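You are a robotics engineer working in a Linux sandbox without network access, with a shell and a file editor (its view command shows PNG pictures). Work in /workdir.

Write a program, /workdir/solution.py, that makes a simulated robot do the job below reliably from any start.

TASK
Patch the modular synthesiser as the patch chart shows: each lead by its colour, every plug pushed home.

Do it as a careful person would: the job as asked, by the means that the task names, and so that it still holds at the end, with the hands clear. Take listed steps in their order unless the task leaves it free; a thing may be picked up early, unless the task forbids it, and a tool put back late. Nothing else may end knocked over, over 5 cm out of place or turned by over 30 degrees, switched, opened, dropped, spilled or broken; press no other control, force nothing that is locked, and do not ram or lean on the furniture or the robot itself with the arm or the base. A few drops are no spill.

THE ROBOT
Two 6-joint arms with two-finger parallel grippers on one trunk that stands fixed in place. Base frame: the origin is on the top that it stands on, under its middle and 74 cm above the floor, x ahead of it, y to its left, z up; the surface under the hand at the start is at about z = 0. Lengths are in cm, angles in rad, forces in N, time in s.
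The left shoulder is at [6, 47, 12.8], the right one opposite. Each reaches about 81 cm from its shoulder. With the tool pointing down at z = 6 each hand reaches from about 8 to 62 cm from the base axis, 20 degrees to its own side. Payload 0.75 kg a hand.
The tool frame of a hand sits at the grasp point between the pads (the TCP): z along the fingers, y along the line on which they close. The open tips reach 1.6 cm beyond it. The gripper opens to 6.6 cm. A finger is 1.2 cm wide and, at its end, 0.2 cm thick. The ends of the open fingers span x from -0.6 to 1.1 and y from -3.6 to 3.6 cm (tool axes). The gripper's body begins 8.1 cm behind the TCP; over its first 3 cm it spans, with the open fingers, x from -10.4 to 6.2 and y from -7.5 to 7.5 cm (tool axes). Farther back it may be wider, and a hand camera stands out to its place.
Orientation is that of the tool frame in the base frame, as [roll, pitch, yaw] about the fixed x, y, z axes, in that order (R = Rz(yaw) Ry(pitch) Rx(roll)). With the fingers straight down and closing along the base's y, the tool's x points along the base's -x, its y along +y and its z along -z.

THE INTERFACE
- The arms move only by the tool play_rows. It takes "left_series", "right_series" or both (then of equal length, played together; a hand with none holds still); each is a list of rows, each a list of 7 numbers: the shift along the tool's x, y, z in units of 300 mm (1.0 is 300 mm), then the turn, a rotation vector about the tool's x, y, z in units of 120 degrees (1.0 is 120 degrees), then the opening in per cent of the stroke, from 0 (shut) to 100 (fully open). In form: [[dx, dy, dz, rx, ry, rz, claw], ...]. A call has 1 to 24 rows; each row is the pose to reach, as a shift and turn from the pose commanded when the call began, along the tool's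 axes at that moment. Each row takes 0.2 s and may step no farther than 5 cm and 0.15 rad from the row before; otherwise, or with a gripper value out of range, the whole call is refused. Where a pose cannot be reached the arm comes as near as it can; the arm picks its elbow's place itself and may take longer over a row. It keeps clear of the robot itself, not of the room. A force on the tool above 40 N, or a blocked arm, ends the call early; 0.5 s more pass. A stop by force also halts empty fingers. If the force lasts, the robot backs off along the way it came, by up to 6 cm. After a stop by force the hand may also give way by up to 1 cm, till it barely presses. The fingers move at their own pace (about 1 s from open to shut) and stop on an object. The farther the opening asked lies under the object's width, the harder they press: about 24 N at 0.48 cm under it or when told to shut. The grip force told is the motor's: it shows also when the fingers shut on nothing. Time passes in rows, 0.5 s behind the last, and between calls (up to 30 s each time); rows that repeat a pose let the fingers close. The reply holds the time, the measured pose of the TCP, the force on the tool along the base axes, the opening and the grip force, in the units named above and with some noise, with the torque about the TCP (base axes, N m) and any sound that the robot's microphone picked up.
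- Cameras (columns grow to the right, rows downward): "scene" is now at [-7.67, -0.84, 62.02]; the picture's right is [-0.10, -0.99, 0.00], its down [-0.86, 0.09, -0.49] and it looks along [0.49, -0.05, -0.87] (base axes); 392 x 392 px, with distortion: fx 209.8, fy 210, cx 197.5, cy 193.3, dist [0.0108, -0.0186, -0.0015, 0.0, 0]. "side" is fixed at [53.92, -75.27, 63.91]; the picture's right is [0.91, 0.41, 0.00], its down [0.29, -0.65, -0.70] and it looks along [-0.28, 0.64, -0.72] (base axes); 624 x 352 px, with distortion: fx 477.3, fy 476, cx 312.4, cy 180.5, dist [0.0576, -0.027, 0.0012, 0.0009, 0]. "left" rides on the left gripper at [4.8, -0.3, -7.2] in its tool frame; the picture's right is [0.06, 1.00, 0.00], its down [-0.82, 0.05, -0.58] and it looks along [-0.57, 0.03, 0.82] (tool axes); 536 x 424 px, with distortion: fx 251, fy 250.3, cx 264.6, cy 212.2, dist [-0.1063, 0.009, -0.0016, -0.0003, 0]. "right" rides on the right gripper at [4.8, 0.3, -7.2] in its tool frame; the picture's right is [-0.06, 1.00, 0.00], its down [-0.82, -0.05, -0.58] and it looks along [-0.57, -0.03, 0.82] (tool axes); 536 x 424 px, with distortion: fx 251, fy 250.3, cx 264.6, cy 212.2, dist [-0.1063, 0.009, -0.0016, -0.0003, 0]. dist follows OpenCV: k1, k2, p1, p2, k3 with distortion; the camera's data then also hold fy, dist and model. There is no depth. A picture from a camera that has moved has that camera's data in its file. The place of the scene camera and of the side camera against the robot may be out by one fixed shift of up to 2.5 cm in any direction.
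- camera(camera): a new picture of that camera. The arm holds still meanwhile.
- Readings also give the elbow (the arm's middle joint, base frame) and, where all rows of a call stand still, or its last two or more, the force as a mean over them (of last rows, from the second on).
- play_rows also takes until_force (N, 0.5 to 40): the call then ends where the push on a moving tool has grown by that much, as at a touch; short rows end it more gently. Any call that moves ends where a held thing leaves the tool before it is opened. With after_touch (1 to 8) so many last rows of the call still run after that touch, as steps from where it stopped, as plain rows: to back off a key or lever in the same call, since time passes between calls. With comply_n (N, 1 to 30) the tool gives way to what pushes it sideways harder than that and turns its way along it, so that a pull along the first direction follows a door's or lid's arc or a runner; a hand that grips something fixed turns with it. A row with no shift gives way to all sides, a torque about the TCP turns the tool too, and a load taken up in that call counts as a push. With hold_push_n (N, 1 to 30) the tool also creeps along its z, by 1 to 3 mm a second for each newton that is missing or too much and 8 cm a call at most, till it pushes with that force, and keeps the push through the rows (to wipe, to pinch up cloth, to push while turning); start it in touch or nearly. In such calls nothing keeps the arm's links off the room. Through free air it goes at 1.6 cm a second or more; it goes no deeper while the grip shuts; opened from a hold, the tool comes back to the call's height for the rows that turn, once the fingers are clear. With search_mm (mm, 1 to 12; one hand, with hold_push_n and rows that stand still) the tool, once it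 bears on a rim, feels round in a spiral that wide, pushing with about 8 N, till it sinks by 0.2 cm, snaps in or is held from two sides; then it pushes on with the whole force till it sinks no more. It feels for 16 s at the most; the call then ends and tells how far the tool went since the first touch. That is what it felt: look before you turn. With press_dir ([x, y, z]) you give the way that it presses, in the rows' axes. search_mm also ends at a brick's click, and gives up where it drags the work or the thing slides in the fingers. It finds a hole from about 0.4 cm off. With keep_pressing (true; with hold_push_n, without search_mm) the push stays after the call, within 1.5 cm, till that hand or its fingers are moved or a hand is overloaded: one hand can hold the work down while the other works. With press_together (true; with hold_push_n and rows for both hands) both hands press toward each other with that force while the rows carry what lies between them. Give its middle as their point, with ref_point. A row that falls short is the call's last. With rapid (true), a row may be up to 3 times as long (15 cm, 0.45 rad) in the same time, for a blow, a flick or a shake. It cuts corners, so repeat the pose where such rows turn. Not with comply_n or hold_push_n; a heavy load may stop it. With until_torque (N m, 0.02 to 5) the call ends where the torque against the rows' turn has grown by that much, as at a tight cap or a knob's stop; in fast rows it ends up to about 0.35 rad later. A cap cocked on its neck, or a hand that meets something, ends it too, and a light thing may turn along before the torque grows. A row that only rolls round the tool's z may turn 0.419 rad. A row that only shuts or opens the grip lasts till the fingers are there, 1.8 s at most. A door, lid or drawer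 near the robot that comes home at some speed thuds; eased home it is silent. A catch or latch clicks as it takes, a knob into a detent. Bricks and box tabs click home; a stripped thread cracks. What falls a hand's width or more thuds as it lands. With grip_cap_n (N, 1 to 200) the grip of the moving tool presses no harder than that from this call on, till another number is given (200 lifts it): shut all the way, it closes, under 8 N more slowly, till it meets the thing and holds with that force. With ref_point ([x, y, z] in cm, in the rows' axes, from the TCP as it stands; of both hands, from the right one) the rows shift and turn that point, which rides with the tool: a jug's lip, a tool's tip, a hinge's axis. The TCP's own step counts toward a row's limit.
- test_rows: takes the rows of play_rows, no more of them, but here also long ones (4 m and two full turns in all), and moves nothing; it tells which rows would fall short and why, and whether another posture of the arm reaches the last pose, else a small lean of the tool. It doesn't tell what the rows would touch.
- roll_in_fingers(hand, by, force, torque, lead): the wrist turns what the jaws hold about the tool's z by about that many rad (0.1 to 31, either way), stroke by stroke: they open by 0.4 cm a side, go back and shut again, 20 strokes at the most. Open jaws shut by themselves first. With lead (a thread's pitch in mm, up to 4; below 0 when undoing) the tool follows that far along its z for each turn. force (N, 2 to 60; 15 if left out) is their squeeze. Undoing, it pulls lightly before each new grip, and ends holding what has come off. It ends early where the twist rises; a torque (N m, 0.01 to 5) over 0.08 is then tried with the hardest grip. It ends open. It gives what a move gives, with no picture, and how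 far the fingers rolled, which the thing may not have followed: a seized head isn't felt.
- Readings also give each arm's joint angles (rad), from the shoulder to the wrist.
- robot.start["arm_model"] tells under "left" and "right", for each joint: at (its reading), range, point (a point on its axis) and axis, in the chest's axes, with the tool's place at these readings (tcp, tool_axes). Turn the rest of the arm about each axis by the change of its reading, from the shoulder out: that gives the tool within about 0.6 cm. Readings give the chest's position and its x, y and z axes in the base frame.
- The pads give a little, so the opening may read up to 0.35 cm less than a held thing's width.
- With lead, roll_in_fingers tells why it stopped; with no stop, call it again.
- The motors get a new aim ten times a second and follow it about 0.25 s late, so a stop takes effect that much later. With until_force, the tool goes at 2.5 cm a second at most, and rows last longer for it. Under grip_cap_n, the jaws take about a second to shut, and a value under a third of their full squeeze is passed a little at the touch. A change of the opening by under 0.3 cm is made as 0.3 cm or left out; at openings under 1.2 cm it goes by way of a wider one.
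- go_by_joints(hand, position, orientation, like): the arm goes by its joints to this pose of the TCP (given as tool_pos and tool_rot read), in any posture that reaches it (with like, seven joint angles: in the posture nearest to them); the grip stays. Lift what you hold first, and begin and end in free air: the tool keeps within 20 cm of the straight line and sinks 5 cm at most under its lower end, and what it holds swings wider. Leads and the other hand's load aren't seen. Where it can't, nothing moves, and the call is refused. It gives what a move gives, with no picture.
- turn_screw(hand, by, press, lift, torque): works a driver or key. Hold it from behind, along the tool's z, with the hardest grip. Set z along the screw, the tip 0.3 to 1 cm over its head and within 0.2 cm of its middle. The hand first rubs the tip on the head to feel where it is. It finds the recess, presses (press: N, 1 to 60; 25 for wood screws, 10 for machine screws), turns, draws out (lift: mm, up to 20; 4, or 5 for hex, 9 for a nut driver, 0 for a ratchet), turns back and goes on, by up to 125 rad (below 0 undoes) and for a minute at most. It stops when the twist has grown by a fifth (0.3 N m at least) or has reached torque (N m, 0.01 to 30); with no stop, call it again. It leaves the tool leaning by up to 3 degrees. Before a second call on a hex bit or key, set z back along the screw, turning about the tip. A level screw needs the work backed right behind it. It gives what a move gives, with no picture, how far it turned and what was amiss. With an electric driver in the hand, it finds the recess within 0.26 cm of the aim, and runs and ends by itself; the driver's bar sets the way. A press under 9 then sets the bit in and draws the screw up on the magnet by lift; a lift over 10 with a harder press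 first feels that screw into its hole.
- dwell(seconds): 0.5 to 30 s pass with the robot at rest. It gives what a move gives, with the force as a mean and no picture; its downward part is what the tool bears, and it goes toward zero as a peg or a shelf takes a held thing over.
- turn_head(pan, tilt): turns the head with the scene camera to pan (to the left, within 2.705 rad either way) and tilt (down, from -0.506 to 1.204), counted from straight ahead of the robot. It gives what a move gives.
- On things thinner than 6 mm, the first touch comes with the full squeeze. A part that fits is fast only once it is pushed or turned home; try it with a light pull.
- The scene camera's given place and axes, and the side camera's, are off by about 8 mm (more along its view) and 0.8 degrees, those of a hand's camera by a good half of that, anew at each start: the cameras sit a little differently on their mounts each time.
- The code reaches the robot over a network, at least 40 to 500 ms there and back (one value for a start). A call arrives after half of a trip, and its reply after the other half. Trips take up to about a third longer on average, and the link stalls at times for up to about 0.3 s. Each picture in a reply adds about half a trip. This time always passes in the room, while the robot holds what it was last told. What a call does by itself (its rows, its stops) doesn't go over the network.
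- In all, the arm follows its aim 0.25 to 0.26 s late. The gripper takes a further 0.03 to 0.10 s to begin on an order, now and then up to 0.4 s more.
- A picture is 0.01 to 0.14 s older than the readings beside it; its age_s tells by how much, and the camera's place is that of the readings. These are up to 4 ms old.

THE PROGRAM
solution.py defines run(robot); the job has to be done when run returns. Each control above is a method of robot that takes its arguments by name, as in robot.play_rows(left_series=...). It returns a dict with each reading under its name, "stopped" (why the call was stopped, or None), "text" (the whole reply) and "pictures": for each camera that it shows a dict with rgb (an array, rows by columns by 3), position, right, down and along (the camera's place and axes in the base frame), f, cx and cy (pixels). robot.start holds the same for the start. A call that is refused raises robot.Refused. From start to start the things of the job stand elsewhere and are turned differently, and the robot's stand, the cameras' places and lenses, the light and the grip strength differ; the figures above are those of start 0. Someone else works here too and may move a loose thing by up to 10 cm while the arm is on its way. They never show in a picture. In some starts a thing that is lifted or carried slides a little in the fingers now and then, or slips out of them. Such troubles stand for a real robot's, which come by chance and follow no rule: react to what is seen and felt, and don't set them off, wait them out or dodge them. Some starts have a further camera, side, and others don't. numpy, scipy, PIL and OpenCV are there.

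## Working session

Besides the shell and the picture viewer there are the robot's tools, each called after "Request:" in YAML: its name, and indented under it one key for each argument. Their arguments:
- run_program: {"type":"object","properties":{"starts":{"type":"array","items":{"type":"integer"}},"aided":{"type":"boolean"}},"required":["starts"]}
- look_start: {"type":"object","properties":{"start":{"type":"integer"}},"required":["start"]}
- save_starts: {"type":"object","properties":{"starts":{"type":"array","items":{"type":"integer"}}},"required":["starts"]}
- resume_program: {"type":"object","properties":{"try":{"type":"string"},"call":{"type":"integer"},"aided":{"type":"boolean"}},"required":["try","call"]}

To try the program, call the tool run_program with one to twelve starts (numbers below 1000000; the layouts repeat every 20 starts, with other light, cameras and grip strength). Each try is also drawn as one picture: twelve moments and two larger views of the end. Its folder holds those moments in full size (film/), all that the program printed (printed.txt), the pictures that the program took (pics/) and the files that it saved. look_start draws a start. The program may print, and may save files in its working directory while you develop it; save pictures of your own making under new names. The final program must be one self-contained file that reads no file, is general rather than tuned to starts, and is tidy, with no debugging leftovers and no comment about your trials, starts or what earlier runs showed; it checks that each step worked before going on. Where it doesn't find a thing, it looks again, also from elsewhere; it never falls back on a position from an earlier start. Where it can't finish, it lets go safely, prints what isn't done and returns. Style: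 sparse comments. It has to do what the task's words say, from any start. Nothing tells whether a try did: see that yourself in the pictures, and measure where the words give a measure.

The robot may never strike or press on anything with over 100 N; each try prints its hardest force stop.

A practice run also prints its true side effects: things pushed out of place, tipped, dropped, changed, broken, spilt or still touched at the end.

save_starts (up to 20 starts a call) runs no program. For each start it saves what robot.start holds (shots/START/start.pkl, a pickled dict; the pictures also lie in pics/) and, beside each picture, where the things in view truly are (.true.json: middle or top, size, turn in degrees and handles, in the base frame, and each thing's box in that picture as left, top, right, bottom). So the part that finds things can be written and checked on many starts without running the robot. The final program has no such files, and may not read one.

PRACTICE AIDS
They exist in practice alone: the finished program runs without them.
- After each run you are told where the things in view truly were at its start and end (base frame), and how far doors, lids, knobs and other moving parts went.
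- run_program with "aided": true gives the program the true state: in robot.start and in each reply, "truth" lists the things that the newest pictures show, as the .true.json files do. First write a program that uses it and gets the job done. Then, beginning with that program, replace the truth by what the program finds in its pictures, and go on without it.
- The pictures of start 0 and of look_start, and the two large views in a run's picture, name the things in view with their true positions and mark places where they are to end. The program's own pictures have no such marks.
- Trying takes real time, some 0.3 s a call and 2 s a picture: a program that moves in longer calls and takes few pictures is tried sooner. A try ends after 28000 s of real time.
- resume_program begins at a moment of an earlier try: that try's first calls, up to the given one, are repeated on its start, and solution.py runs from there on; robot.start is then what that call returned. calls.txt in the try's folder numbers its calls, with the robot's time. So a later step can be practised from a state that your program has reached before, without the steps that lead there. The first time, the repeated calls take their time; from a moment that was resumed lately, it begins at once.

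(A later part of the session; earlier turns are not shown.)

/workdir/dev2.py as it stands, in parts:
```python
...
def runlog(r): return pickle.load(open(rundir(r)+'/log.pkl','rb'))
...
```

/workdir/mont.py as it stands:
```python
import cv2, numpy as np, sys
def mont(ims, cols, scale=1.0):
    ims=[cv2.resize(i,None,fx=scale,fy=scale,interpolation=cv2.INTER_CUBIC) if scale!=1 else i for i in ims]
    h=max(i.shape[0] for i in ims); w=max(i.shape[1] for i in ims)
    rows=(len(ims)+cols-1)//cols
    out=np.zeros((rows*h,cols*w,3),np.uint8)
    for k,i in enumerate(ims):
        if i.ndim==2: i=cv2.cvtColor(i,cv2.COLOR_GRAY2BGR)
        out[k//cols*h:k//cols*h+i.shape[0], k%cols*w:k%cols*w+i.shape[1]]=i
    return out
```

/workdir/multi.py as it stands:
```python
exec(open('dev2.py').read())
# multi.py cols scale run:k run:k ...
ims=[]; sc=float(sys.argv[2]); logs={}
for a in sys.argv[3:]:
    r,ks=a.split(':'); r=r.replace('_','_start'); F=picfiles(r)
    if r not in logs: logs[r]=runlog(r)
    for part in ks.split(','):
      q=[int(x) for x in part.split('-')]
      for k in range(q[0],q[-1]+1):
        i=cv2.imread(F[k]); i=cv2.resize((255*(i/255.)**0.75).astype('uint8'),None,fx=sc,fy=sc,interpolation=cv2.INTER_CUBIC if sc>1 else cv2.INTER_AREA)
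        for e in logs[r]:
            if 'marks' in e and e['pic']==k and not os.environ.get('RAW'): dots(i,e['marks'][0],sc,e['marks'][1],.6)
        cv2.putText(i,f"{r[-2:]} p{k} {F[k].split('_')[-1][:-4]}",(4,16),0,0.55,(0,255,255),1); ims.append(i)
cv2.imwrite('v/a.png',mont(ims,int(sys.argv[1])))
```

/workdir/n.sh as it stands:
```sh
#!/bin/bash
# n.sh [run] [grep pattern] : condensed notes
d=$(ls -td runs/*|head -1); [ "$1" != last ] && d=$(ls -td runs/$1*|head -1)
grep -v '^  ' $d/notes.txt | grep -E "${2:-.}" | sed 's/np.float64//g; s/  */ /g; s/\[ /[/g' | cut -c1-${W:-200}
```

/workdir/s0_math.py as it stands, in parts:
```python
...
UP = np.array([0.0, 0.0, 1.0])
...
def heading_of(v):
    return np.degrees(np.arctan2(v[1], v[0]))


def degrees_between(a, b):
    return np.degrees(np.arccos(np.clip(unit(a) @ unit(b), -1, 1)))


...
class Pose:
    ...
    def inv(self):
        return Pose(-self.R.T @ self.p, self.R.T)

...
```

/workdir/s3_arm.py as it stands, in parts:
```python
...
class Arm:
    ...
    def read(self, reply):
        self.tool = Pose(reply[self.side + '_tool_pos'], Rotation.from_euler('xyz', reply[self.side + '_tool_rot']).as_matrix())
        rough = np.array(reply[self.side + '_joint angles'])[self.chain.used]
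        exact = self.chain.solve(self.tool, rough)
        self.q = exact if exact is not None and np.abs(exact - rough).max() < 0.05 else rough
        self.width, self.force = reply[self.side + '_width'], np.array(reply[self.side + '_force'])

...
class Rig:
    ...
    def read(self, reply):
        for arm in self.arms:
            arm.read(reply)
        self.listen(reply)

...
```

View /workdir/v/a.png

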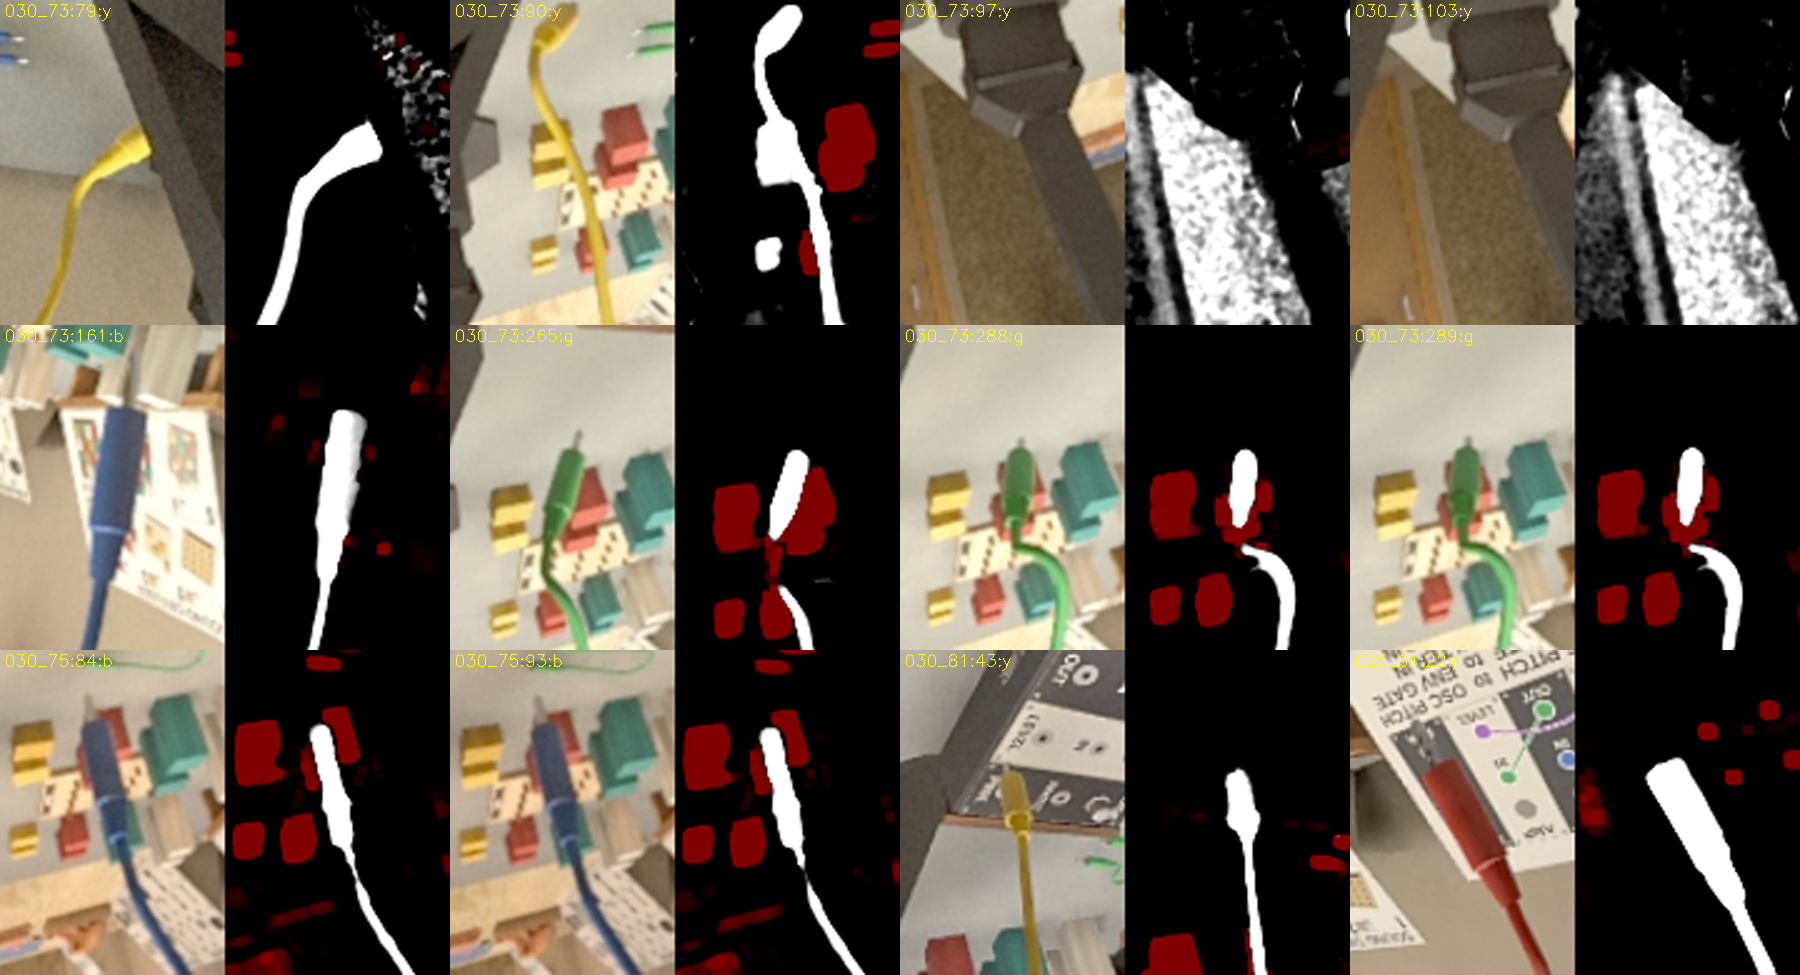

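```bash
cd /workdir && W=200 ./n.sh 030_start73 'p(5[0-5]|79|8[0-4]|89|9[0-7])\]' | grep -E 'hanging|take|axes' | cut -c1-150; python3 multi.py 4 0.85 030_73:48,50,52,54,55,79,90,92
```

```text
[151 p50] hanging 0.36 [15.76 2.41 18.57] [-0.39 0.2 -0.9 ] 0.99 [([20.0, 5.3, 36.5], 42), ([16.9, 0.3, 17.3], 47)]
[153 p51] hanging 0.36 [15.81 2.75 18.33] [-0.39 0.22 -0.9 ] 0.96 [([20.0, 5.3, 36.5], 42), ([16.9, 0.3, 17.3], 47)]
[155 p52] hanging 0.36 [15.89 2.7 18.35] [-0.39 0.21 -0.9 ] 0.94 [([20.1, 5.2, 36.5], 42), ([16.9, 0.3, 17.4], 47)]
[157 p53] hanging 0.36 [15.82 3.27 17.85] [-0.33 0.09 -0.94] 0.95 [([20.1, 5.2, 36.5], 42), ([16.9, 0.3, 17.4], 47)]
[159 p54] hanging 0.36 [15.91 3.41 17.76] [-0.32 0.11 -0.94] 0.96 [([20.1, 5.2, 36.5], 42), ([16.9, 0.3, 17.4], 47)]
[159 p54] hanging 0.36 [15.85 3.32 17.81] [-0.59 -0.28 -0.76] 0.98 [([20.1, 5.2, 36.5], 42), ([16.9, 0.3, 17.4], 47)]
[159 p54] axes 123.3 52.78 [0.82 0.21 0.53]
[159 p54] take 6.56 1.08 5.57
[161 p55] SETBACK the hanging plug has got away
[220 p79] hanging 0.36 [13.35 4.86 23.37] [-0.47 0.27 -0.84] 0.56 [([19.8, 4.3, 40.1], 62), ([13.4, 2.9, 20.6], 46)]
[222 p80] hanging 0.36 [13.47 4.73 23.02] [-0.47 0.25 -0.84] 0.6 [([19.9, 4.3, 40.1], 62), ([13.7, 2.7, 20.5], 45)]
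[224 p81] hanging 0.36 [13.45 4.44 22.99] [-0.45 0.24 -0.86] 0.68 [([19.9, 4.3, 40.2], 62), ([13.8, 2.6, 20.6], 45)]
[226 p82] hanging 0.36 [13.68 4.5 23.16] [-0.5 0.22 -0.84] 0.6 [([19.9, 4.3, 40.2], 62), ([13.8, 2.5, 20.6], 45)]
[228 p83] hanging 0.36 [12.64 4.53 21.64] [-0.58 0.16 -0.8 ] 1.0 [([19.9, 4.3, 40.2], 62), ([13.8, 2.5, 20.6], 45)]
[230 p84] hanging 0.36 [12.66 4.6 21.61] [-0.58 0.16 -0.8 ] 0.98 [([19.9, 4.3, 40.2], 62), ([13.8, 2.5, 20.6], 45)]
[230 p84] hanging 0.36 [12.5 4.35 21.61] [-0.37 0.47 -0.8 ] 0.92 [([19.9, 4.3, 40.2], 62), ([13.8, 2.5, 20.6], 45)]
[230 p84] axes 70.51 62.82 [0.75 0.14 0.65]
[230 p84] take 5.43 1.15 10.74
[245 p89] hanging 0.36 [15.53 -0.98 23.52] [-0.1 -0.07 -0.99] 0.55 [([15.6, -2.7, 18.1], 44), ([20.7, -7.9, 36.9], 75)]
[247 p90] hanging 0.36 [15.7 -1.59 23.26] [-0.11 -0.06 -0.99] 0.57 [([15.9, -3.6, 18.0], 46), ([20.7, -7.9, 36.9], 75)]
[249 p91] hanging 0.36 [15.8 -2.08 23.03] [-0.12 -0.06 -0.99] 0.46 [([15.9, -3.6, 18.0], 46), ([20.7, -7.9, 36.9], 75)]
[249 p91] hanging 0.24 [15.82 -2.19 22.98] [-0.13 -0.05 -0.99] 0.48 [([15.9, -3.6, 18.0], 46), ([20.7, -7.9, 36.9], 75)]
[251 p92] hanging 0.36 [15.69 -1.62 23.31] [-0.11 -0.06 -0.99] 0.59 [([15.9, -3.6, 18.0], 46), ([20.7, -7.9, 36.9], 75)]
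[253 p93] hanging 0.36 [15.65 -1.45 23.42] [-0.11 -0.05 -0.99] 0.57 [([15.9, -3.6, 18.0], 46), ([20.7, -7.9, 36.9], 75)]
[259 p96] hanging 0.36 [9.26 0.17 27.51] [-0.07 -0.06 -1. ] 0.4 [([15.9, -3.6, 18.0], 46), ([20.7, -7.8, 36.8], 75)]
[259 p96] hanging 0.36 [13.92 -0.95 22.63] [0.28 -0.05 -0.96] 0.4 [([15.9, -3.6, 18.0], 46), ([20.7, -7.8, 36.8], 75)]
[259 p96] hanging 0.36 [13.73 -2.52 31.13] [-0.89 0.44 -0.1 ] 0.03 [([15.9, -3.6, 18.0], 46), ([20.7, -7.8, 36.8], 75)]
[259 p96] hanging 0.24 [9.53 2.01 27.89] [-0.08 -0.05 -1. ] 0.44 [([15.9, -3.6, 18.0], 46), ([20.7, -7.8, 36.8], 75)]
[259 p96] hanging 0.24 [17.79 -2.62 30.47] [-0.51 -0.2 -0.84] 0.32 [([15.9, -3.6, 18.0], 46), ([20.7, -7.8, 36.8], 75)]
[259 p96] hanging 0.24 [13.96 -1.12 22.54] [0.28 -0.04 -0.96] 0.38 [([15.9, -3.6, 18.0], 46), ([20.7, -7.8, 36.8], 75)]
[259 p96] hanging 0.24 [13.75 -2.67 31.16] [-0.32 0.94 -0.12] 0.0 [([15.9, -3.6, 18.0], 46), ([20.7, -7.8, 36.8], 75)]
[261 p97] hanging 0.36 [10.08 -1.43 27.71] [-0.2 -0.04 -0.98] 0.29 [([15.9, -3.6, 18.0], 46), ([20.7, -7.8, 36.8], 75)]
[261 p97] hanging 0.36 [13.53 -2.68 31.1 ] [-0.71 -0.1 -0.7 ] 0.03 [([15.9, -3.6, 18.0], 46), ([20.7, -7.8, 36.8], 75)]
[261 p97] hanging 0.36 [13.92 -0.94 22.62] [0.27 -0.05 -0.96] 0.4 [([15.9, -3.6, 18.0], 46), ([20.7, -7.8, 36.8], 75)]
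[261 p97] hanging 0.24 [10.05 -2.41 27.48] [-0.27 -0.04 -0.96] 0.28 [([15.9, -3.6, 18.0], 46), ([20.7, -7.8, 36.8], 75)]
[261 p97] hanging 0.24 [17.81 -2.66 30.47] [-0.51 -0.2 -0.84] 0.32 [([15.9, -3.6, 18.0], 46), ([20.7, -7.8, 36.8], 75)]
[261 p97] hanging 0.24 [13.48 -3.04 31.41] [-0.74 -0.09 -0.67] 0.03 [([15.9, -3.6, 18.0], 46), ([20.7, -7.8, 36.8], 75)]
[261 p97] hanging 0.24 [13.9 -0.82 22.68] [0.28 -0.04 -0.96] 0.4 [([15.9, -3.6, 18.0], 46), ([20.7, -7.8, 36.8], 75)]
[261 p97] SETBACK no plug hangs where it can be taken
```

View /workdir/v/a.png

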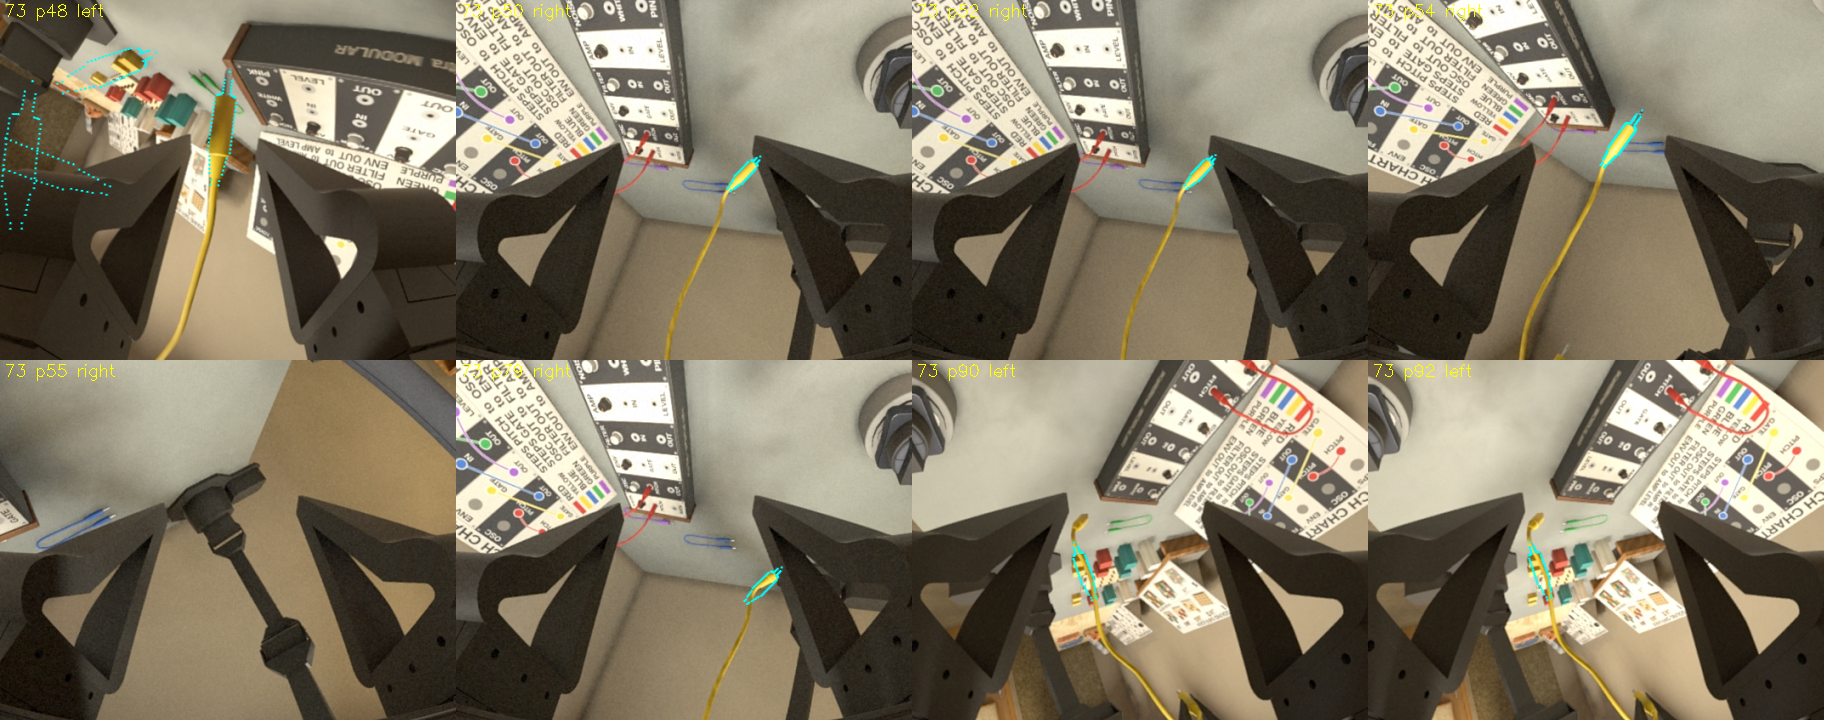

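```bash
cd /workdir && cat > t32.py <<'E'
exec(open('dev2.py').read())
np.set_printoptions(precision=1)
r=sys.argv[1]; c=sys.argv[2]; ks=[int(k) for k in sys.argv[3:]]
for e in runlog(r):
    if 'look' in e and e['pic'] in ks:
        T=Pose(*e['tool']); P=[(t['centre'],t['tilt'],t['yaw']) for t in e['truth'] if t['name']==c+' plug']
        print(e['pic'],e['look'],'tool',T.p,'head',round(heading_of(T.R[:,2])),'lean',round(degrees_between(T.R[:,2],-UP)),P,[T.inv()@np.array(p[0]) for p in P])
E
python3 t32.py 030_start73 yellow 42 46 49 50 53 54 55 56 61 62 63 68 69;  python3 t32.py 030_start73 blue 155 160 161 162; python3 t32.py 030_start73 green 198 205 206 207 212; python3 multi.py 4 0.85 030_73:62,69,160,161,205,206,234,256
```

```text
42 left tool [16.1  8.  25.7] head -37 lean 32 [([19.2, -5.7, 14.4], 21, 26.0), ([20.5, -7.0, 40.0], 141, -177.0)] [array([-8.2, -5. , 15.3]), array([-20.1,   4.2,  -5.5])]
46 left tool [14.7  3.3 18. ] head -32 lean 57 [([18.8, -4.7, 14.5], 20, 25.0), ([20.5, -6.9, 40.0], 141, -176.0)] [array([-3. , -3.8,  8.3]), array([-24.3,   4.4,  -3.4])]
49 left tool [20.7 -3.4 16.3] head -61 lean 55 [([18.7, -4.7, 14.5], 20, 25.0), ([20.5, -6.9, 40.0], 141, -176.0)] [array([ 2.4, -1.2,  1.2]), array([-16.5, -13.5, -11. ])]
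50 right tool [16.1 -7.8 25.6] head 38 lean 31 [([20.0, 5.3, 36.5], 42, -24.0), ([16.9, 0.3, 17.3], 47, 162.0)] [array([-16.8,  -3.3,  -3.5]), array([-4. ,  4.3, 10. ])]
53 right tool [12.6 -2.4 22.9] head 37 lean 44 [([20.1, 5.2, 36.5], 42, -24.0), ([16.9, 0.3, 17.4], 47, 161.0)] [array([-15.8,  -6.7,  -2.5]), array([ 0.3, -0.4,  7.5])]
54 right tool [12.5 -2.4 22.8] head 37 lean 44 [([20.1, 5.2, 36.5], 42, -24.0), ([16.9, 0.3, 17.4], 47, 161.0)] [array([-15.8,  -6.8,  -2.5]), array([ 0.3, -0.4,  7.4])]
55 right tool [17.4  0.5 19.4] head 122 lean 53 [([20.1, 5.2, 36.5], 42, -24.0), ([27.2, -2.5, 21.8], 43, 137.0)] [array([-15.3,   4.6,  -8.2]), array([-1.5, -7.1, -7.7])]
56 right tool [15.9 -7.9 26. ] head 38 lean 32 [([20.1, 5.2, 36.5], 42, -24.0), ([25.4, -4.0, 18.9], 48, 178.0)] [array([-16.7,  -3.4,  -3. ]), array([-1.9, -5. , 11.3])]
61 right tool [13.6 -2.7 22.8] head 36 lean 43 [([20.1, 5.2, 36.5], 42, -24.0), ([17.9, 0.2, 17.4], 47, 162.0)] [array([-15.8,  -5.8,  -3.1]), array([ 0.1, -0.2,  7.5])]
62 right tool [18.3  0.4 19.6] head 124 lean 51 [([20.1, 5.2, 36.5], 42, -24.0), ([28.3, -2.1, 22.4], 43, 137.0)] [array([-14.6,   5.3,  -8.4]), array([-1.8, -7.1, -7.7])]
63 right tool [16.2 -7.9 25.8] head 38 lean 31 [([20.1, 5.2, 36.5], 42, -24.0), ([15.5, 1.2, 17.8], 53, 163.0)] [array([-16.7,  -3.2,  -3.3]), array([-4.8,  5.9,  9.5])]
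68 right tool [13.6 -2.3 22.4] head 36 lean 43 [([20.1, 5.2, 36.4], 42, -24.0), ([17.9, 0.1, 17.4], 47, 163.0)] [array([-15.6,  -6. ,  -3.5]), array([ 0.2, -0.5,  7. ])]
69 right tool [18.4  0.3 19.2] head 124 lean 50 [([20.1, 5.2, 36.4], 42, -24.0), ([28.2, -2.0, 22.1], 42, 135.0)] [array([-14.8,   5.4,  -8.5]), array([-1.9, -7. , -7.5])]
155 left tool [16.2  7.8 25.7] head -39 lean 32 [([20.8, -8.0, 36.6], 38, -115.0), ([18.9, -2.5, 20.7], 10, -4.0)] [array([-19.4,   2.9,  -2.2]), array([-7.6, -2.2,  8.8])]
160 left tool [16.2  2.6 22.7] head -32 lean 57 [([20.9, -8.0, 36.6], 38, -115.0), ([18.9, -2.5, 20.7], 10, -4.0)] [array([-18.1,   0.7,   0.4]), array([-2.1, -2.2,  5.2])]
161 left tool [18.9  2.2 21.6] head -67 lean 58 [([20.9, -7.9, 36.6], 38, -115.0), ([18.9, -2.5, 20.7], 10, -4.0)] [array([-16. ,  -8.8,   0.7]), array([-0.7, -2.3,  4.2])]
162 left tool [15.7  7.9 25.8] head -40 lean 31 [([20.9, -7.9, 36.6], 38, -115.0), ([18.9, -2.5, 20.7], 10, -4.0)] [array([-19.4,   3.7,  -2. ]), array([-7.7, -1.6,  9.1])]
198 left tool [16.1  8.2 25.6] head -37 lean 31 [([20.4, -7.2, 40.0], 58, -169.0), ([23.3, -2.3, 22.6], 18, -50.0)] [array([-20.3,   3.9,  -5.8]), array([-9.4,  2.4,  8.8])]
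205 left tool [18.4  5.8 25.6] head -38 lean 44 [([20.3, -7.1, 40.1], 58, -169.0), ([20.9, -0.5, 21.9], 8, -39.0)] [array([-19. ,  -0.4,  -4. ]), array([-3. , -2.4,  6.7])]
206 left tool [20.1  3.3 22.3] head -45 lean 63 [([20.3, -7.1, 40.1], 58, -169.0), ([20.9, -0.5, 21.9], 8, -39.0)] [array([-20.6,   0.4,  -1.2]), array([-1.8, -1.5,  3.1])]
207 left tool [16.1  7.8 25.3] head -37 lean 31 [([20.3, -7.1, 40.1], 58, -169.0), ([20.9, -0.5, 21.9], 8, -39.0)] [array([-20. ,   4.3,  -6.3]), array([-6.8,  0.8,  7.5])]
212 left tool [18.   4.5 22.6] head -32 lean 57 [([20.3, -7.1, 40.1], 59, -168.0), ([20.9, -0.5, 21.9], 8, -39.0)] [array([-21. ,  -0.5,  -2.6]), array([-3.1, -1.6,  4.7])]
```

View /workdir/v/a.png

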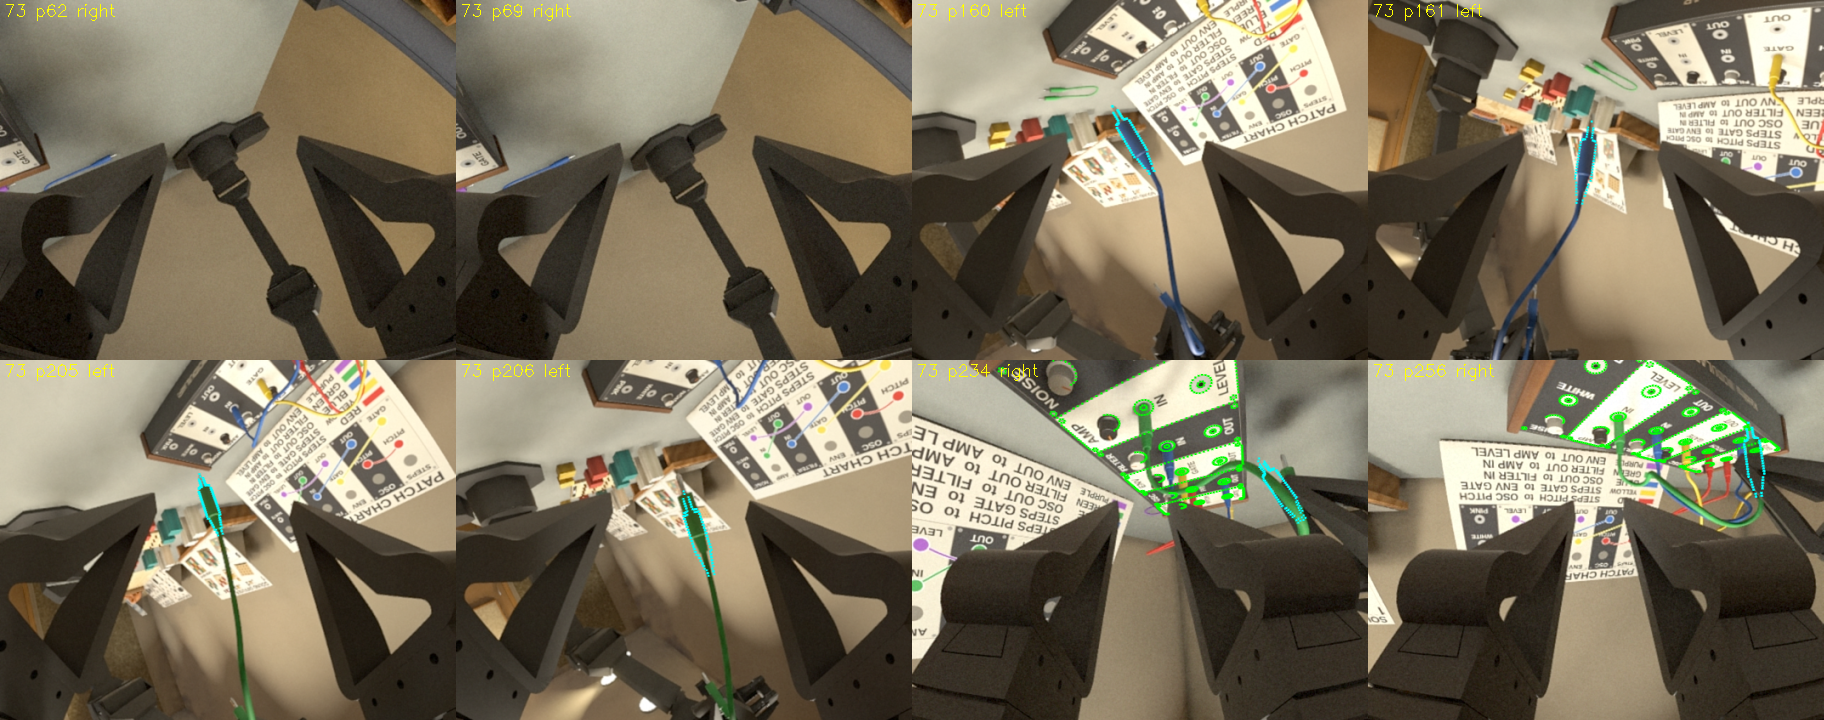

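```bash
cd /workdir && ls && wc -l s*.py && cat build.py
```

```text
build.py
colours.pkl
colstat.py
crop.py
dev.py
dev2.py
devhooks.py
e1.py
e2.py
e3.py
e4.py
e5.py
e6.py
e7.py
exp.py
fitpanel.py
hv.py
ins.py
kin.py
lib0.py
ly.py
mont.py
multi.py
n.sh
o1.txt
o2.txt
old
panel.py
pics
proud_cases.pkl
runs
s0_math.py
s1_vision.py
s2_plug.py
s3_arm.py
s4_room.py
s5_job.py
shots
show.py
sl.py
solution.py
start0
t1.py
t10.py
t11.py
t12.py
t13.py
t14.py
t15.py
t16.py
t17.py
t18.py
t19.py
t2.py
t20.py
t21.py
t22.py
t23.py
t24.py
t25.py
t26.py
t27.py
t28.py
t29.py
t3.py
t30.py
t31.py
t32.py
t4.py
t5.py
t6.py
t7.py
t8.py
t9.py
tk.py
tpanel.py
v
    84 s0_math.py
   252 s1_vision.py
   104 s2_plug.py
   244 s3_arm.py
   106 s4_room.py
   787 s5_job.py
    15 show.py
    26 sl.py
  1693 solution.py
  3311 total
import sys,glob,re,base64
args=sys.argv[1:]
src=''.join(open(f).read() for f in sorted(glob.glob('s[0-9]_*.py')))
if args and args[0]=='final':
    src=''.join(l for l in src.splitlines(True) if not l.rstrip().endswith('#dev'))
else:
    src+=open('devhooks.py').read()
    for a in args:
        if a.endswith('.py'): src+='\n'+open(a).read()
        elif ':' in a:
            r,c=a.split(':'); f=glob.glob(f'runs/{r}*/state_{c}.pkl')[0]
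            src+=f'\nSTATE=({c},{base64.b64encode(open(f,"rb").read())!r})\n'
compile(src,'solution.py','exec'); open('solution.py','w').write(src); print(len(src.splitlines()),'lines')
```

```bash
cd /workdir && cat s0_math.py s1_vision.py
```

```text
"""Patches the modular synthesiser as its chart shows.

One hand lifts a lead by a plug, each hand takes a plug as it hangs tip down, and the
two hand cameras guide the plugs into their jacks.  Lengths in cm; headings in degrees.
"""
from itertools import product

import cv2
import numpy as np
from scipy.spatial.transform import Rotation

UP = np.array([0.0, 0.0, 1.0])


class Setback(Exception):
    """A step did not work."""


class DeadEnd(Setback):
    """A step did not work, and is not worth repeating now."""


def unit(v):
    return v / (np.linalg.norm(v, axis=-1, keepdims=True) + 1e-12)


def turn(rotvec):
    return Rotation.from_rotvec(rotvec).as_matrix()


def turn_of(R):
    return Rotation.from_matrix(R).as_rotvec()


def turn_onto(a, b):
    w = np.cross(a, b)
    return turn(unit(w) * np.arctan2(np.linalg.norm(w), a @ b))


def yawed(degrees):
    return turn(np.radians(degrees)[..., None] * UP)


def toward(heading):
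    return yawed(heading)[..., 0]


def heading_of(v):
    return np.degrees(np.arctan2(v[1], v[0]))


def degrees_between(a, b):
    return np.degrees(np.arccos(np.clip(unit(a) @ unit(b), -1, 1)))


def tool_axes(heading, lean):
    """Fingers leaning from straight down toward the heading, the camera behind them."""
    h, t = toward(heading), np.radians(lean)
    z, x = np.sin(t) * h - np.cos(t) * UP, -np.cos(t) * h - np.sin(t) * UP
    return np.c_[x, np.cross(z, x), z]


class Pose:
    def __init__(self, p, R):
        self.p, self.R = np.array(p, float), np.array(R, float)

    def __matmul__(self, other):
        if isinstance(other, Pose):
            return Pose(self @ other.p, self.R @ other.R)
        return np.asarray(other) @ self.R.T + self.p

    def inv(self):
        return Pose(-self.R.T @ self.p, self.R.T)

    def moved(self, shift):
        return Pose(self.p + shift, self.R)

    def blend(self, other, k):
        return Pose(self.p + k * (other.p - self.p), self.R @ turn(k * turn_of(self.R.T @ other.R)))

    def gap(self, other):
        return np.linalg.norm(other.p - self.p), np.linalg.norm(turn_of(self.R.T @ other.R))


# ---------------------------------------------------------------- pictures

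HUES = {'red': -6, 'yellow': -80, 'blue': 124, 'green': -136, 'purple': 51}


def sample(img, px, outside=np.nan):
    flat = np.clip(px, -99, 9999).reshape(-1, 2).astype('f4')
    n = len(flat)
    flat = np.r_[flat, np.zeros((-n % 1024, 2), 'f4')].reshape(-1, 1024, 2)
    out = cv2.remap(img, flat, None, cv2.INTER_LINEAR, borderMode=cv2.BORDER_CONSTANT, borderValue=(outside,) * 4)
    return out.reshape((-1,) + img.shape[2:])[:n].reshape(px.shape[:-1] + img.shape[2:])


class Picture:
    def __init__(self, data, gains=1.0):
        self.data = data
        axes = np.c_[data['right'], data['down'], data['along']]
        self.pose = Pose(data['position'], Rotation.from_matrix(axes).as_matrix())
        self.rgb = cv2.GaussianBlur(data['rgb'].astype('f4'), (0, 0), 0.7)
        log = np.log(self.rgb * np.float32(gains) + 12)
        self.chroma = cv2.GaussianBlur(log[..., [0, 2]] - log[..., [1]], (0, 0), 0.6)
        self.vivid = np.linalg.norm(self.chroma, axis=2)
        self.grey = np.log(self.rgb.mean(2) + 25)
        self.plain = self.grey.copy()
        self.plain[cv2.dilate((self.vivid > 0.45).astype('u1'), np.ones((5, 5))) > 0] = np.nan
        self.masks = {}

    def pixels(self, X):
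        """Pixels of points that are given in the camera's own frame."""
        d = self.data
        z = np.maximum(X[..., 2], 1e-3)
        x, y = X[..., 0] / z, X[..., 1] / z
        r2 = np.minimum(x * x + y * y, 3.0)
        k1, k2, p1, p2, k3 = d['dist']
        f = 1 + r2 * (k1 + r2 * (k2 + r2 * k3))
        return np.stack([(x * f + 2 * p1 * x * y + p2 * (r2 + 2 * x * x)) * d['f'] + d['cx'],
                         (y * f + p1 * (r2 + 2 * y * y) + 2 * p2 * x * y) * d['fy'] + d['cy']], -1)

    def project(self, X, eye):
        return self.pixels((X - eye.p) @ eye.R)

    def ray(self, px, eye):
        d = self.data
        K = np.array([[d['f'], 0, d['cx']], [0, d['fy'], d['cy']], [0, 0, 1]])
        return eye.R @ unit(np.r_[cv2.undistortPoints(np.reshape(px, (1, 1, 2)).astype(float), K, np.array(d['dist'], float))[0, 0], 1])

    def on_level(self, px, eye, height):
        ray = self.ray(px, eye)
        return eye.p + ray * (height - eye.p[2]) / min(ray[2], -0.05)

    def white_balance(self):
        """The gains that turn the table grey."""
        table = np.stack(np.meshgrid(np.arange(10, 42), np.arange(-40, 41), 0), -1).reshape(-1, 3)
        rgb = sample(self.rgb, self.project(table, self.pose)) + 1
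        rgb = rgb[rgb[:, 1] > 0.6 * np.nanpercentile(rgb[:, 1], 75)]
        return np.median(rgb[:, [1]] / rgb, 0)

    def mask(self, colour):
        """How much each pixel looks like the colour, 0 to 1."""
        if colour not in self.masks:
            hue = np.degrees(np.arctan2(self.chroma[..., 1], self.chroma[..., 0]))
            off = np.abs((hue - HUES[colour] + 180) % 360 - 180)
            need = 0.2 + 0.2 * np.clip(self.rgb.max(2) / 90, 0, 1) * (0.7 if colour == 'blue' else 1)
            self.masks[colour] = (np.clip((self.vivid - need) / 0.2 + 0.5, 0, 1) * np.clip((27 - off) / 10, 0, 1)).astype('f4')
        return self.masks[colour]

    def screened(self, colour):
        """How much each pixel looks like another lead, which may hide this one."""
        return cv2.dilate(np.max([self.mask(other) for other in HUES if other != colour], 0), np.ones((3, 3)))


def strongest(rise, steps):
    """Place and height of the peak in each row, with a slight liking for the middle."""
    i = np.clip(np.argmax(rise * (1 - 0.4 * (steps / steps[-1]) ** 2), 1), 1, len(steps) - 2)
    a, b, c = (rise[np.arange(len(i)), i + d] for d in (-1, 0, 1))
    return steps[i] + 0.5 * np.clip(0.5 * (c - a) / np.maximum(2 * b - a - c, 1e-6), -1, 1), b


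def robust_step(J, off, weight, x, sigma, reach):
    d = np.zeros(len(x))
    for scale in (reach / 2, reach / 3, reach / 4, reach / 4):
        w = weight / (1 + ((off - J @ d) / scale) ** 2) ** 2
        d = np.linalg.solve(J.T @ (J * w[:, None]) + np.diag(sigma ** -2.0), J.T @ (w * off) - x / sigma ** 2)
    return d


def narrow_down(score, sigma, rounds, count):
    """Cross-entropy search around zero; score(xs, k) rates the samples of round k."""
    rng = np.random.default_rng(0)
    x, cov = np.zeros(len(sigma)), np.diag(sigma ** 2)
    for k in range(rounds):
        xs = rng.multivariate_normal(x, cov, count * (1 if k else 3))
        best = xs[np.argsort(0.5 * ((xs / sigma) ** 2).sum(1) - score(xs, k))[:35]]
        x, cov = best[:12].mean(0), np.cov(best.T) * 1.3
    return x


# ---------------------------------------------------------------- rigid things, by their edges

class Outline:
    """Edge points, their normals toward the lighter side, their tangents and their room to both sides."""

    def __init__(self, rows):
        self.P, self.N, self.T, self.room = (np.array(c, float) for c in zip(*rows))

    @staticmethod
    def line(a, b, normal, room, step):
        a, b = np.array(a, float), np.array(b, float)
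        n = max(2, int(np.linalg.norm(b - a) / step))
        return [(a + (b - a) * k, normal, unit(b - a), room) for k in (np.arange(n) + 0.5) / n]

    @staticmethod
    def circle(u, v, r, sign, room, n):
        return [(np.array([u, v, 0]) + r * d, -sign * d, np.cross(UP, d), room) for d in toward(np.arange(n) * 360 / n)]

    def contrast(self, pic, seen, width, every=2):
        use = np.nonzero(self.room >= 0.3)[0][::every]
        step = self.N[use] * np.minimum(self.room[use], width)[:, None]
        d = sample(pic.plain, seen(self.P[use] + step)) - sample(pic.plain, seen(self.P[use] - step))
        return np.nansum(np.clip(d, -0.5, 0.5), -1)

    def search(self, pic, xs, ys, z, headings, tilt=np.eye(3)):
        """The best of a grid of standing places."""
        places = np.stack(np.meshgrid(xs, ys, z), -1).reshape(-1, 1, 3)
        turns = yawed(headings) @ tilt
        scores = [self.contrast(pic, lambda P: pic.project(P @ R.T + places, pic.pose), 1.2, 4) for R in turns]
        i, j = np.unravel_index(np.argmax(scores), np.shape(scores))
        return Pose(places[j, 0], turns[i])

    def fit(self, pic, eye, shift, swing, depth=10):
        """The camera's pose in the thing's frame, the count of edge points met, and their share."""
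        pivot = eye @ [0, 0, depth]
        sigma = np.array([shift] * 3 + [swing] * 3)

        def pose(x):
            Q = turn(x[..., 3:])
            return pivot + x[..., :3] + Q @ (eye.p - pivot), Q @ eye.R

        def seen(x, P):
            p, R = pose(x)
            return pic.pixels((P - p[..., None, :]) @ R)

        x = narrow_down(lambda xs, k: self.contrast(pic, lambda P: seen(xs, P), 1.2 * 0.6 ** k), sigma, 5, 600)
        for reach in (7, 5, 3, 2, 2, 1.5):
            px = seen(x, self.P)
            n = unit(seen(x, self.P + 0.02 * self.T) - px)[:, ::-1] * [1, -1]
            room = ((seen(x, self.P + self.N * self.room[:, None]) - px) * n).sum(1)
            n *= np.sign(room)[:, None]
            s = np.arange(-reach - 1, reach + 1.1, 0.5)
            profile = sample(pic.plain, px[:, None] + s[None, :, None] * n[:, None])
            rise = profile[:, 4:] - profile[:, :-4]
            shown = np.isfinite(rise).all(1) & (np.abs(room) > 1.2)
            off, height = strongest(np.nan_to_num(rise), s[2:-2])
            weight = shown * np.clip(height / 0.25, 0, 1) ** 2 * (height > 0.04)
            J = np.stack([((seen(x + e, self.P) - px) * n).sum(1) for e in np.eye(6) * 1e-4], 1) * 1e4
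            d = robust_step(J, off, weight, x, sigma, reach)
            x = x + d
        met = int(((weight > 0.1) & (np.abs(off - J @ d) < 0.8)).sum())
        return Pose(*pose(x)), met, met / max(shown.sum(), 1)


MODULES, PITCH, JACK_ROWS, PANEL_HEIGHT = 6, 5.08, (0.1, -4.1), 5.0


def jack_point(jack):
    return np.array([(jack[0] - 2.5) * PITCH, JACK_ROWS[jack[1]], 0.0])


def panel_outline():
    rows = []
    for i in range(MODULES):
        u, sign = (i - 2.5) * PITCH, (1 if i % 2 else -1)
        if i < MODULES - 1:
            rows += Outline.line([u + PITCH / 2, -6.3, 0], [u + PITCH / 2, 6.3, 0], [sign, 0, 0], 1.2, 0.4)
        for v in (-6.4, 6.4) if sign < 0 else ():
            rows += Outline.line([u - 1.9, v, 0], [u + 1.9, v, 0], [0, -np.sign(v), 0], 0.8, 0.25)
        for v in JACK_ROWS:
            rows += Outline.circle(u, v, 0.7, sign, 0.35, 20) + Outline.circle(u, v, 0.23, -1, 0.15, 8)
        rows += [(P + [0, 0, 0.15 * (sign > 0)], *rest) for P, *rest in Outline.circle(u, 3.2, 0.9, sign, 0.45, 24)[12:]]
        for du in (-2.1, 2.1):
            rows += Outline.circle(u + du, 6.03, 0.21, sign, 0.12, 6) + Outline.circle(u + du, -6.03, 0.21, sign, 0.12, 6)
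    return Outline(rows)


SHEET = np.array([[-21, 0, 0], [21, 0, 0], [21, 29.7, 0], [-21, 29.7, 0]])
SHEET_TILT = turn([np.radians(59), 0, 0])


def on_chart(point):
    """Where the chart draws a point of the panel."""
    return 1.266 * np.array(point) + [0, 18.47, 0]


def chart_outline():
    rows = []
    for a, b in zip(SHEET, np.roll(SHEET, -1, 0)):
        rows += Outline.line(a, b, np.cross(UP, unit(b - a)), 1.0, 0.8)
    for i in range(MODULES):
        u = (i - 2.5) * PITCH
        rows += Outline.circle(*on_chart([u, 3.2, 0])[:2], 1.1, 1 if i % 2 else -1, 0.6, 12)
        for side in (-1, 1) if i % 2 else ():
            edge = u + side * PITCH / 2
            rows += Outline.line(on_chart([edge, -6.2, 0]), on_chart([edge, 6.2, 0]), [side, 0, 0], 1.2, 0.5)
            rows += Outline.line(on_chart([u - 2, side * 6.35, 0]), on_chart([u + 2, side * 6.35, 0]), [0, side, 0], 0.6, 0.4)
    return Outline(rows)


def finger_outline(width):
    rows = []
    for side in (-1, 1):
        front, back, up_back, ridge, up_ridge = (FINGER + [0, width / 2, 0]) * [1, side, 1]
        rows += Outline.line(front, back, [0, -side, 0.5], 0.6, 0.05)
        rows += Outline.line(back, up_back, [-1, -side, 0], 0.6, 0.12)
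        rows += Outline.line(ridge, up_ridge, [1, 0, 1], 0.6, 0.1)
    return Outline(rows)


FINGER = np.array([[1.0, 0, 1.6], [-0.07, 0, 1.6], [-0.59, 0, -1.4], [1.04, 0.09, 1.25], [1.24, 1.37, -0.46]])
PANEL, CHART = panel_outline(), chart_outline()


def read_chart(pic, eye):
    """The leads in the legend's order, each with its two jacks; None unless all five are plain to see."""
    dot = np.r_[np.zeros((1, 3)), 0.4 * toward(np.arange(0, 360, 45))]

    def colour_at(point):
        shares = {colour: sample(pic.mask(colour), pic.project(point + dot, eye), 0).mean() for colour in HUES}
        best = max(shares, key=shares.get)
        return best if shares[best] > 0.5 else None

    marks = {(i, row): colour_at(on_chart(jack_point((i, row)))) for i in range(MODULES) for row in (0, 1)}
    legend = [colour_at(np.array([-17.3, 8.8 - 1.84 * k, 0])) for k in range(len(HUES))]
    order = legend if set(legend) == set(HUES) else HUES
    patch = {colour: [jack for jack in marks if marks[jack] == colour] for colour in order}
    return patch if all(len(jacks) == 2 for jacks in patch.values()) else None


def lead_places(pic, colour, chart):
    """Places on the table where the picture shows thin things of the colour, the likeliest first."""
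    mask = pic.mask(colour).copy()
    cv2.fillConvexPoly(mask, pic.project(chart @ SHEET, pic.pose).round().astype('i4'), 0)
    grid = np.stack(np.meshgrid(np.arange(-8, 72, 1 / 3), np.arange(-56, 56, 1 / 3), 0.5), -1)[:, :, 0]
    top = sample(mask, pic.project(grid, pic.pose), 0)
    bulky = cv2.morphologyEx((top > 0.3).astype('u1'), cv2.MORPH_OPEN, np.ones((8, 8)))
    top[cv2.dilate(bulky, np.ones((13, 13))) > 0] *= 0.02
    heat = cv2.GaussianBlur(top, (0, 0), 5) * np.where(np.abs(grid[..., 1]) < 45, 1, 0.05)
    places = []
    while heat.max() > 0.008 and len(places) < 3:
        places.append(grid[np.unravel_index(heat.argmax(), heat.shape)])
        heat[np.linalg.norm(grid - places[-1], axis=2) < 9] = 0
    return places
```

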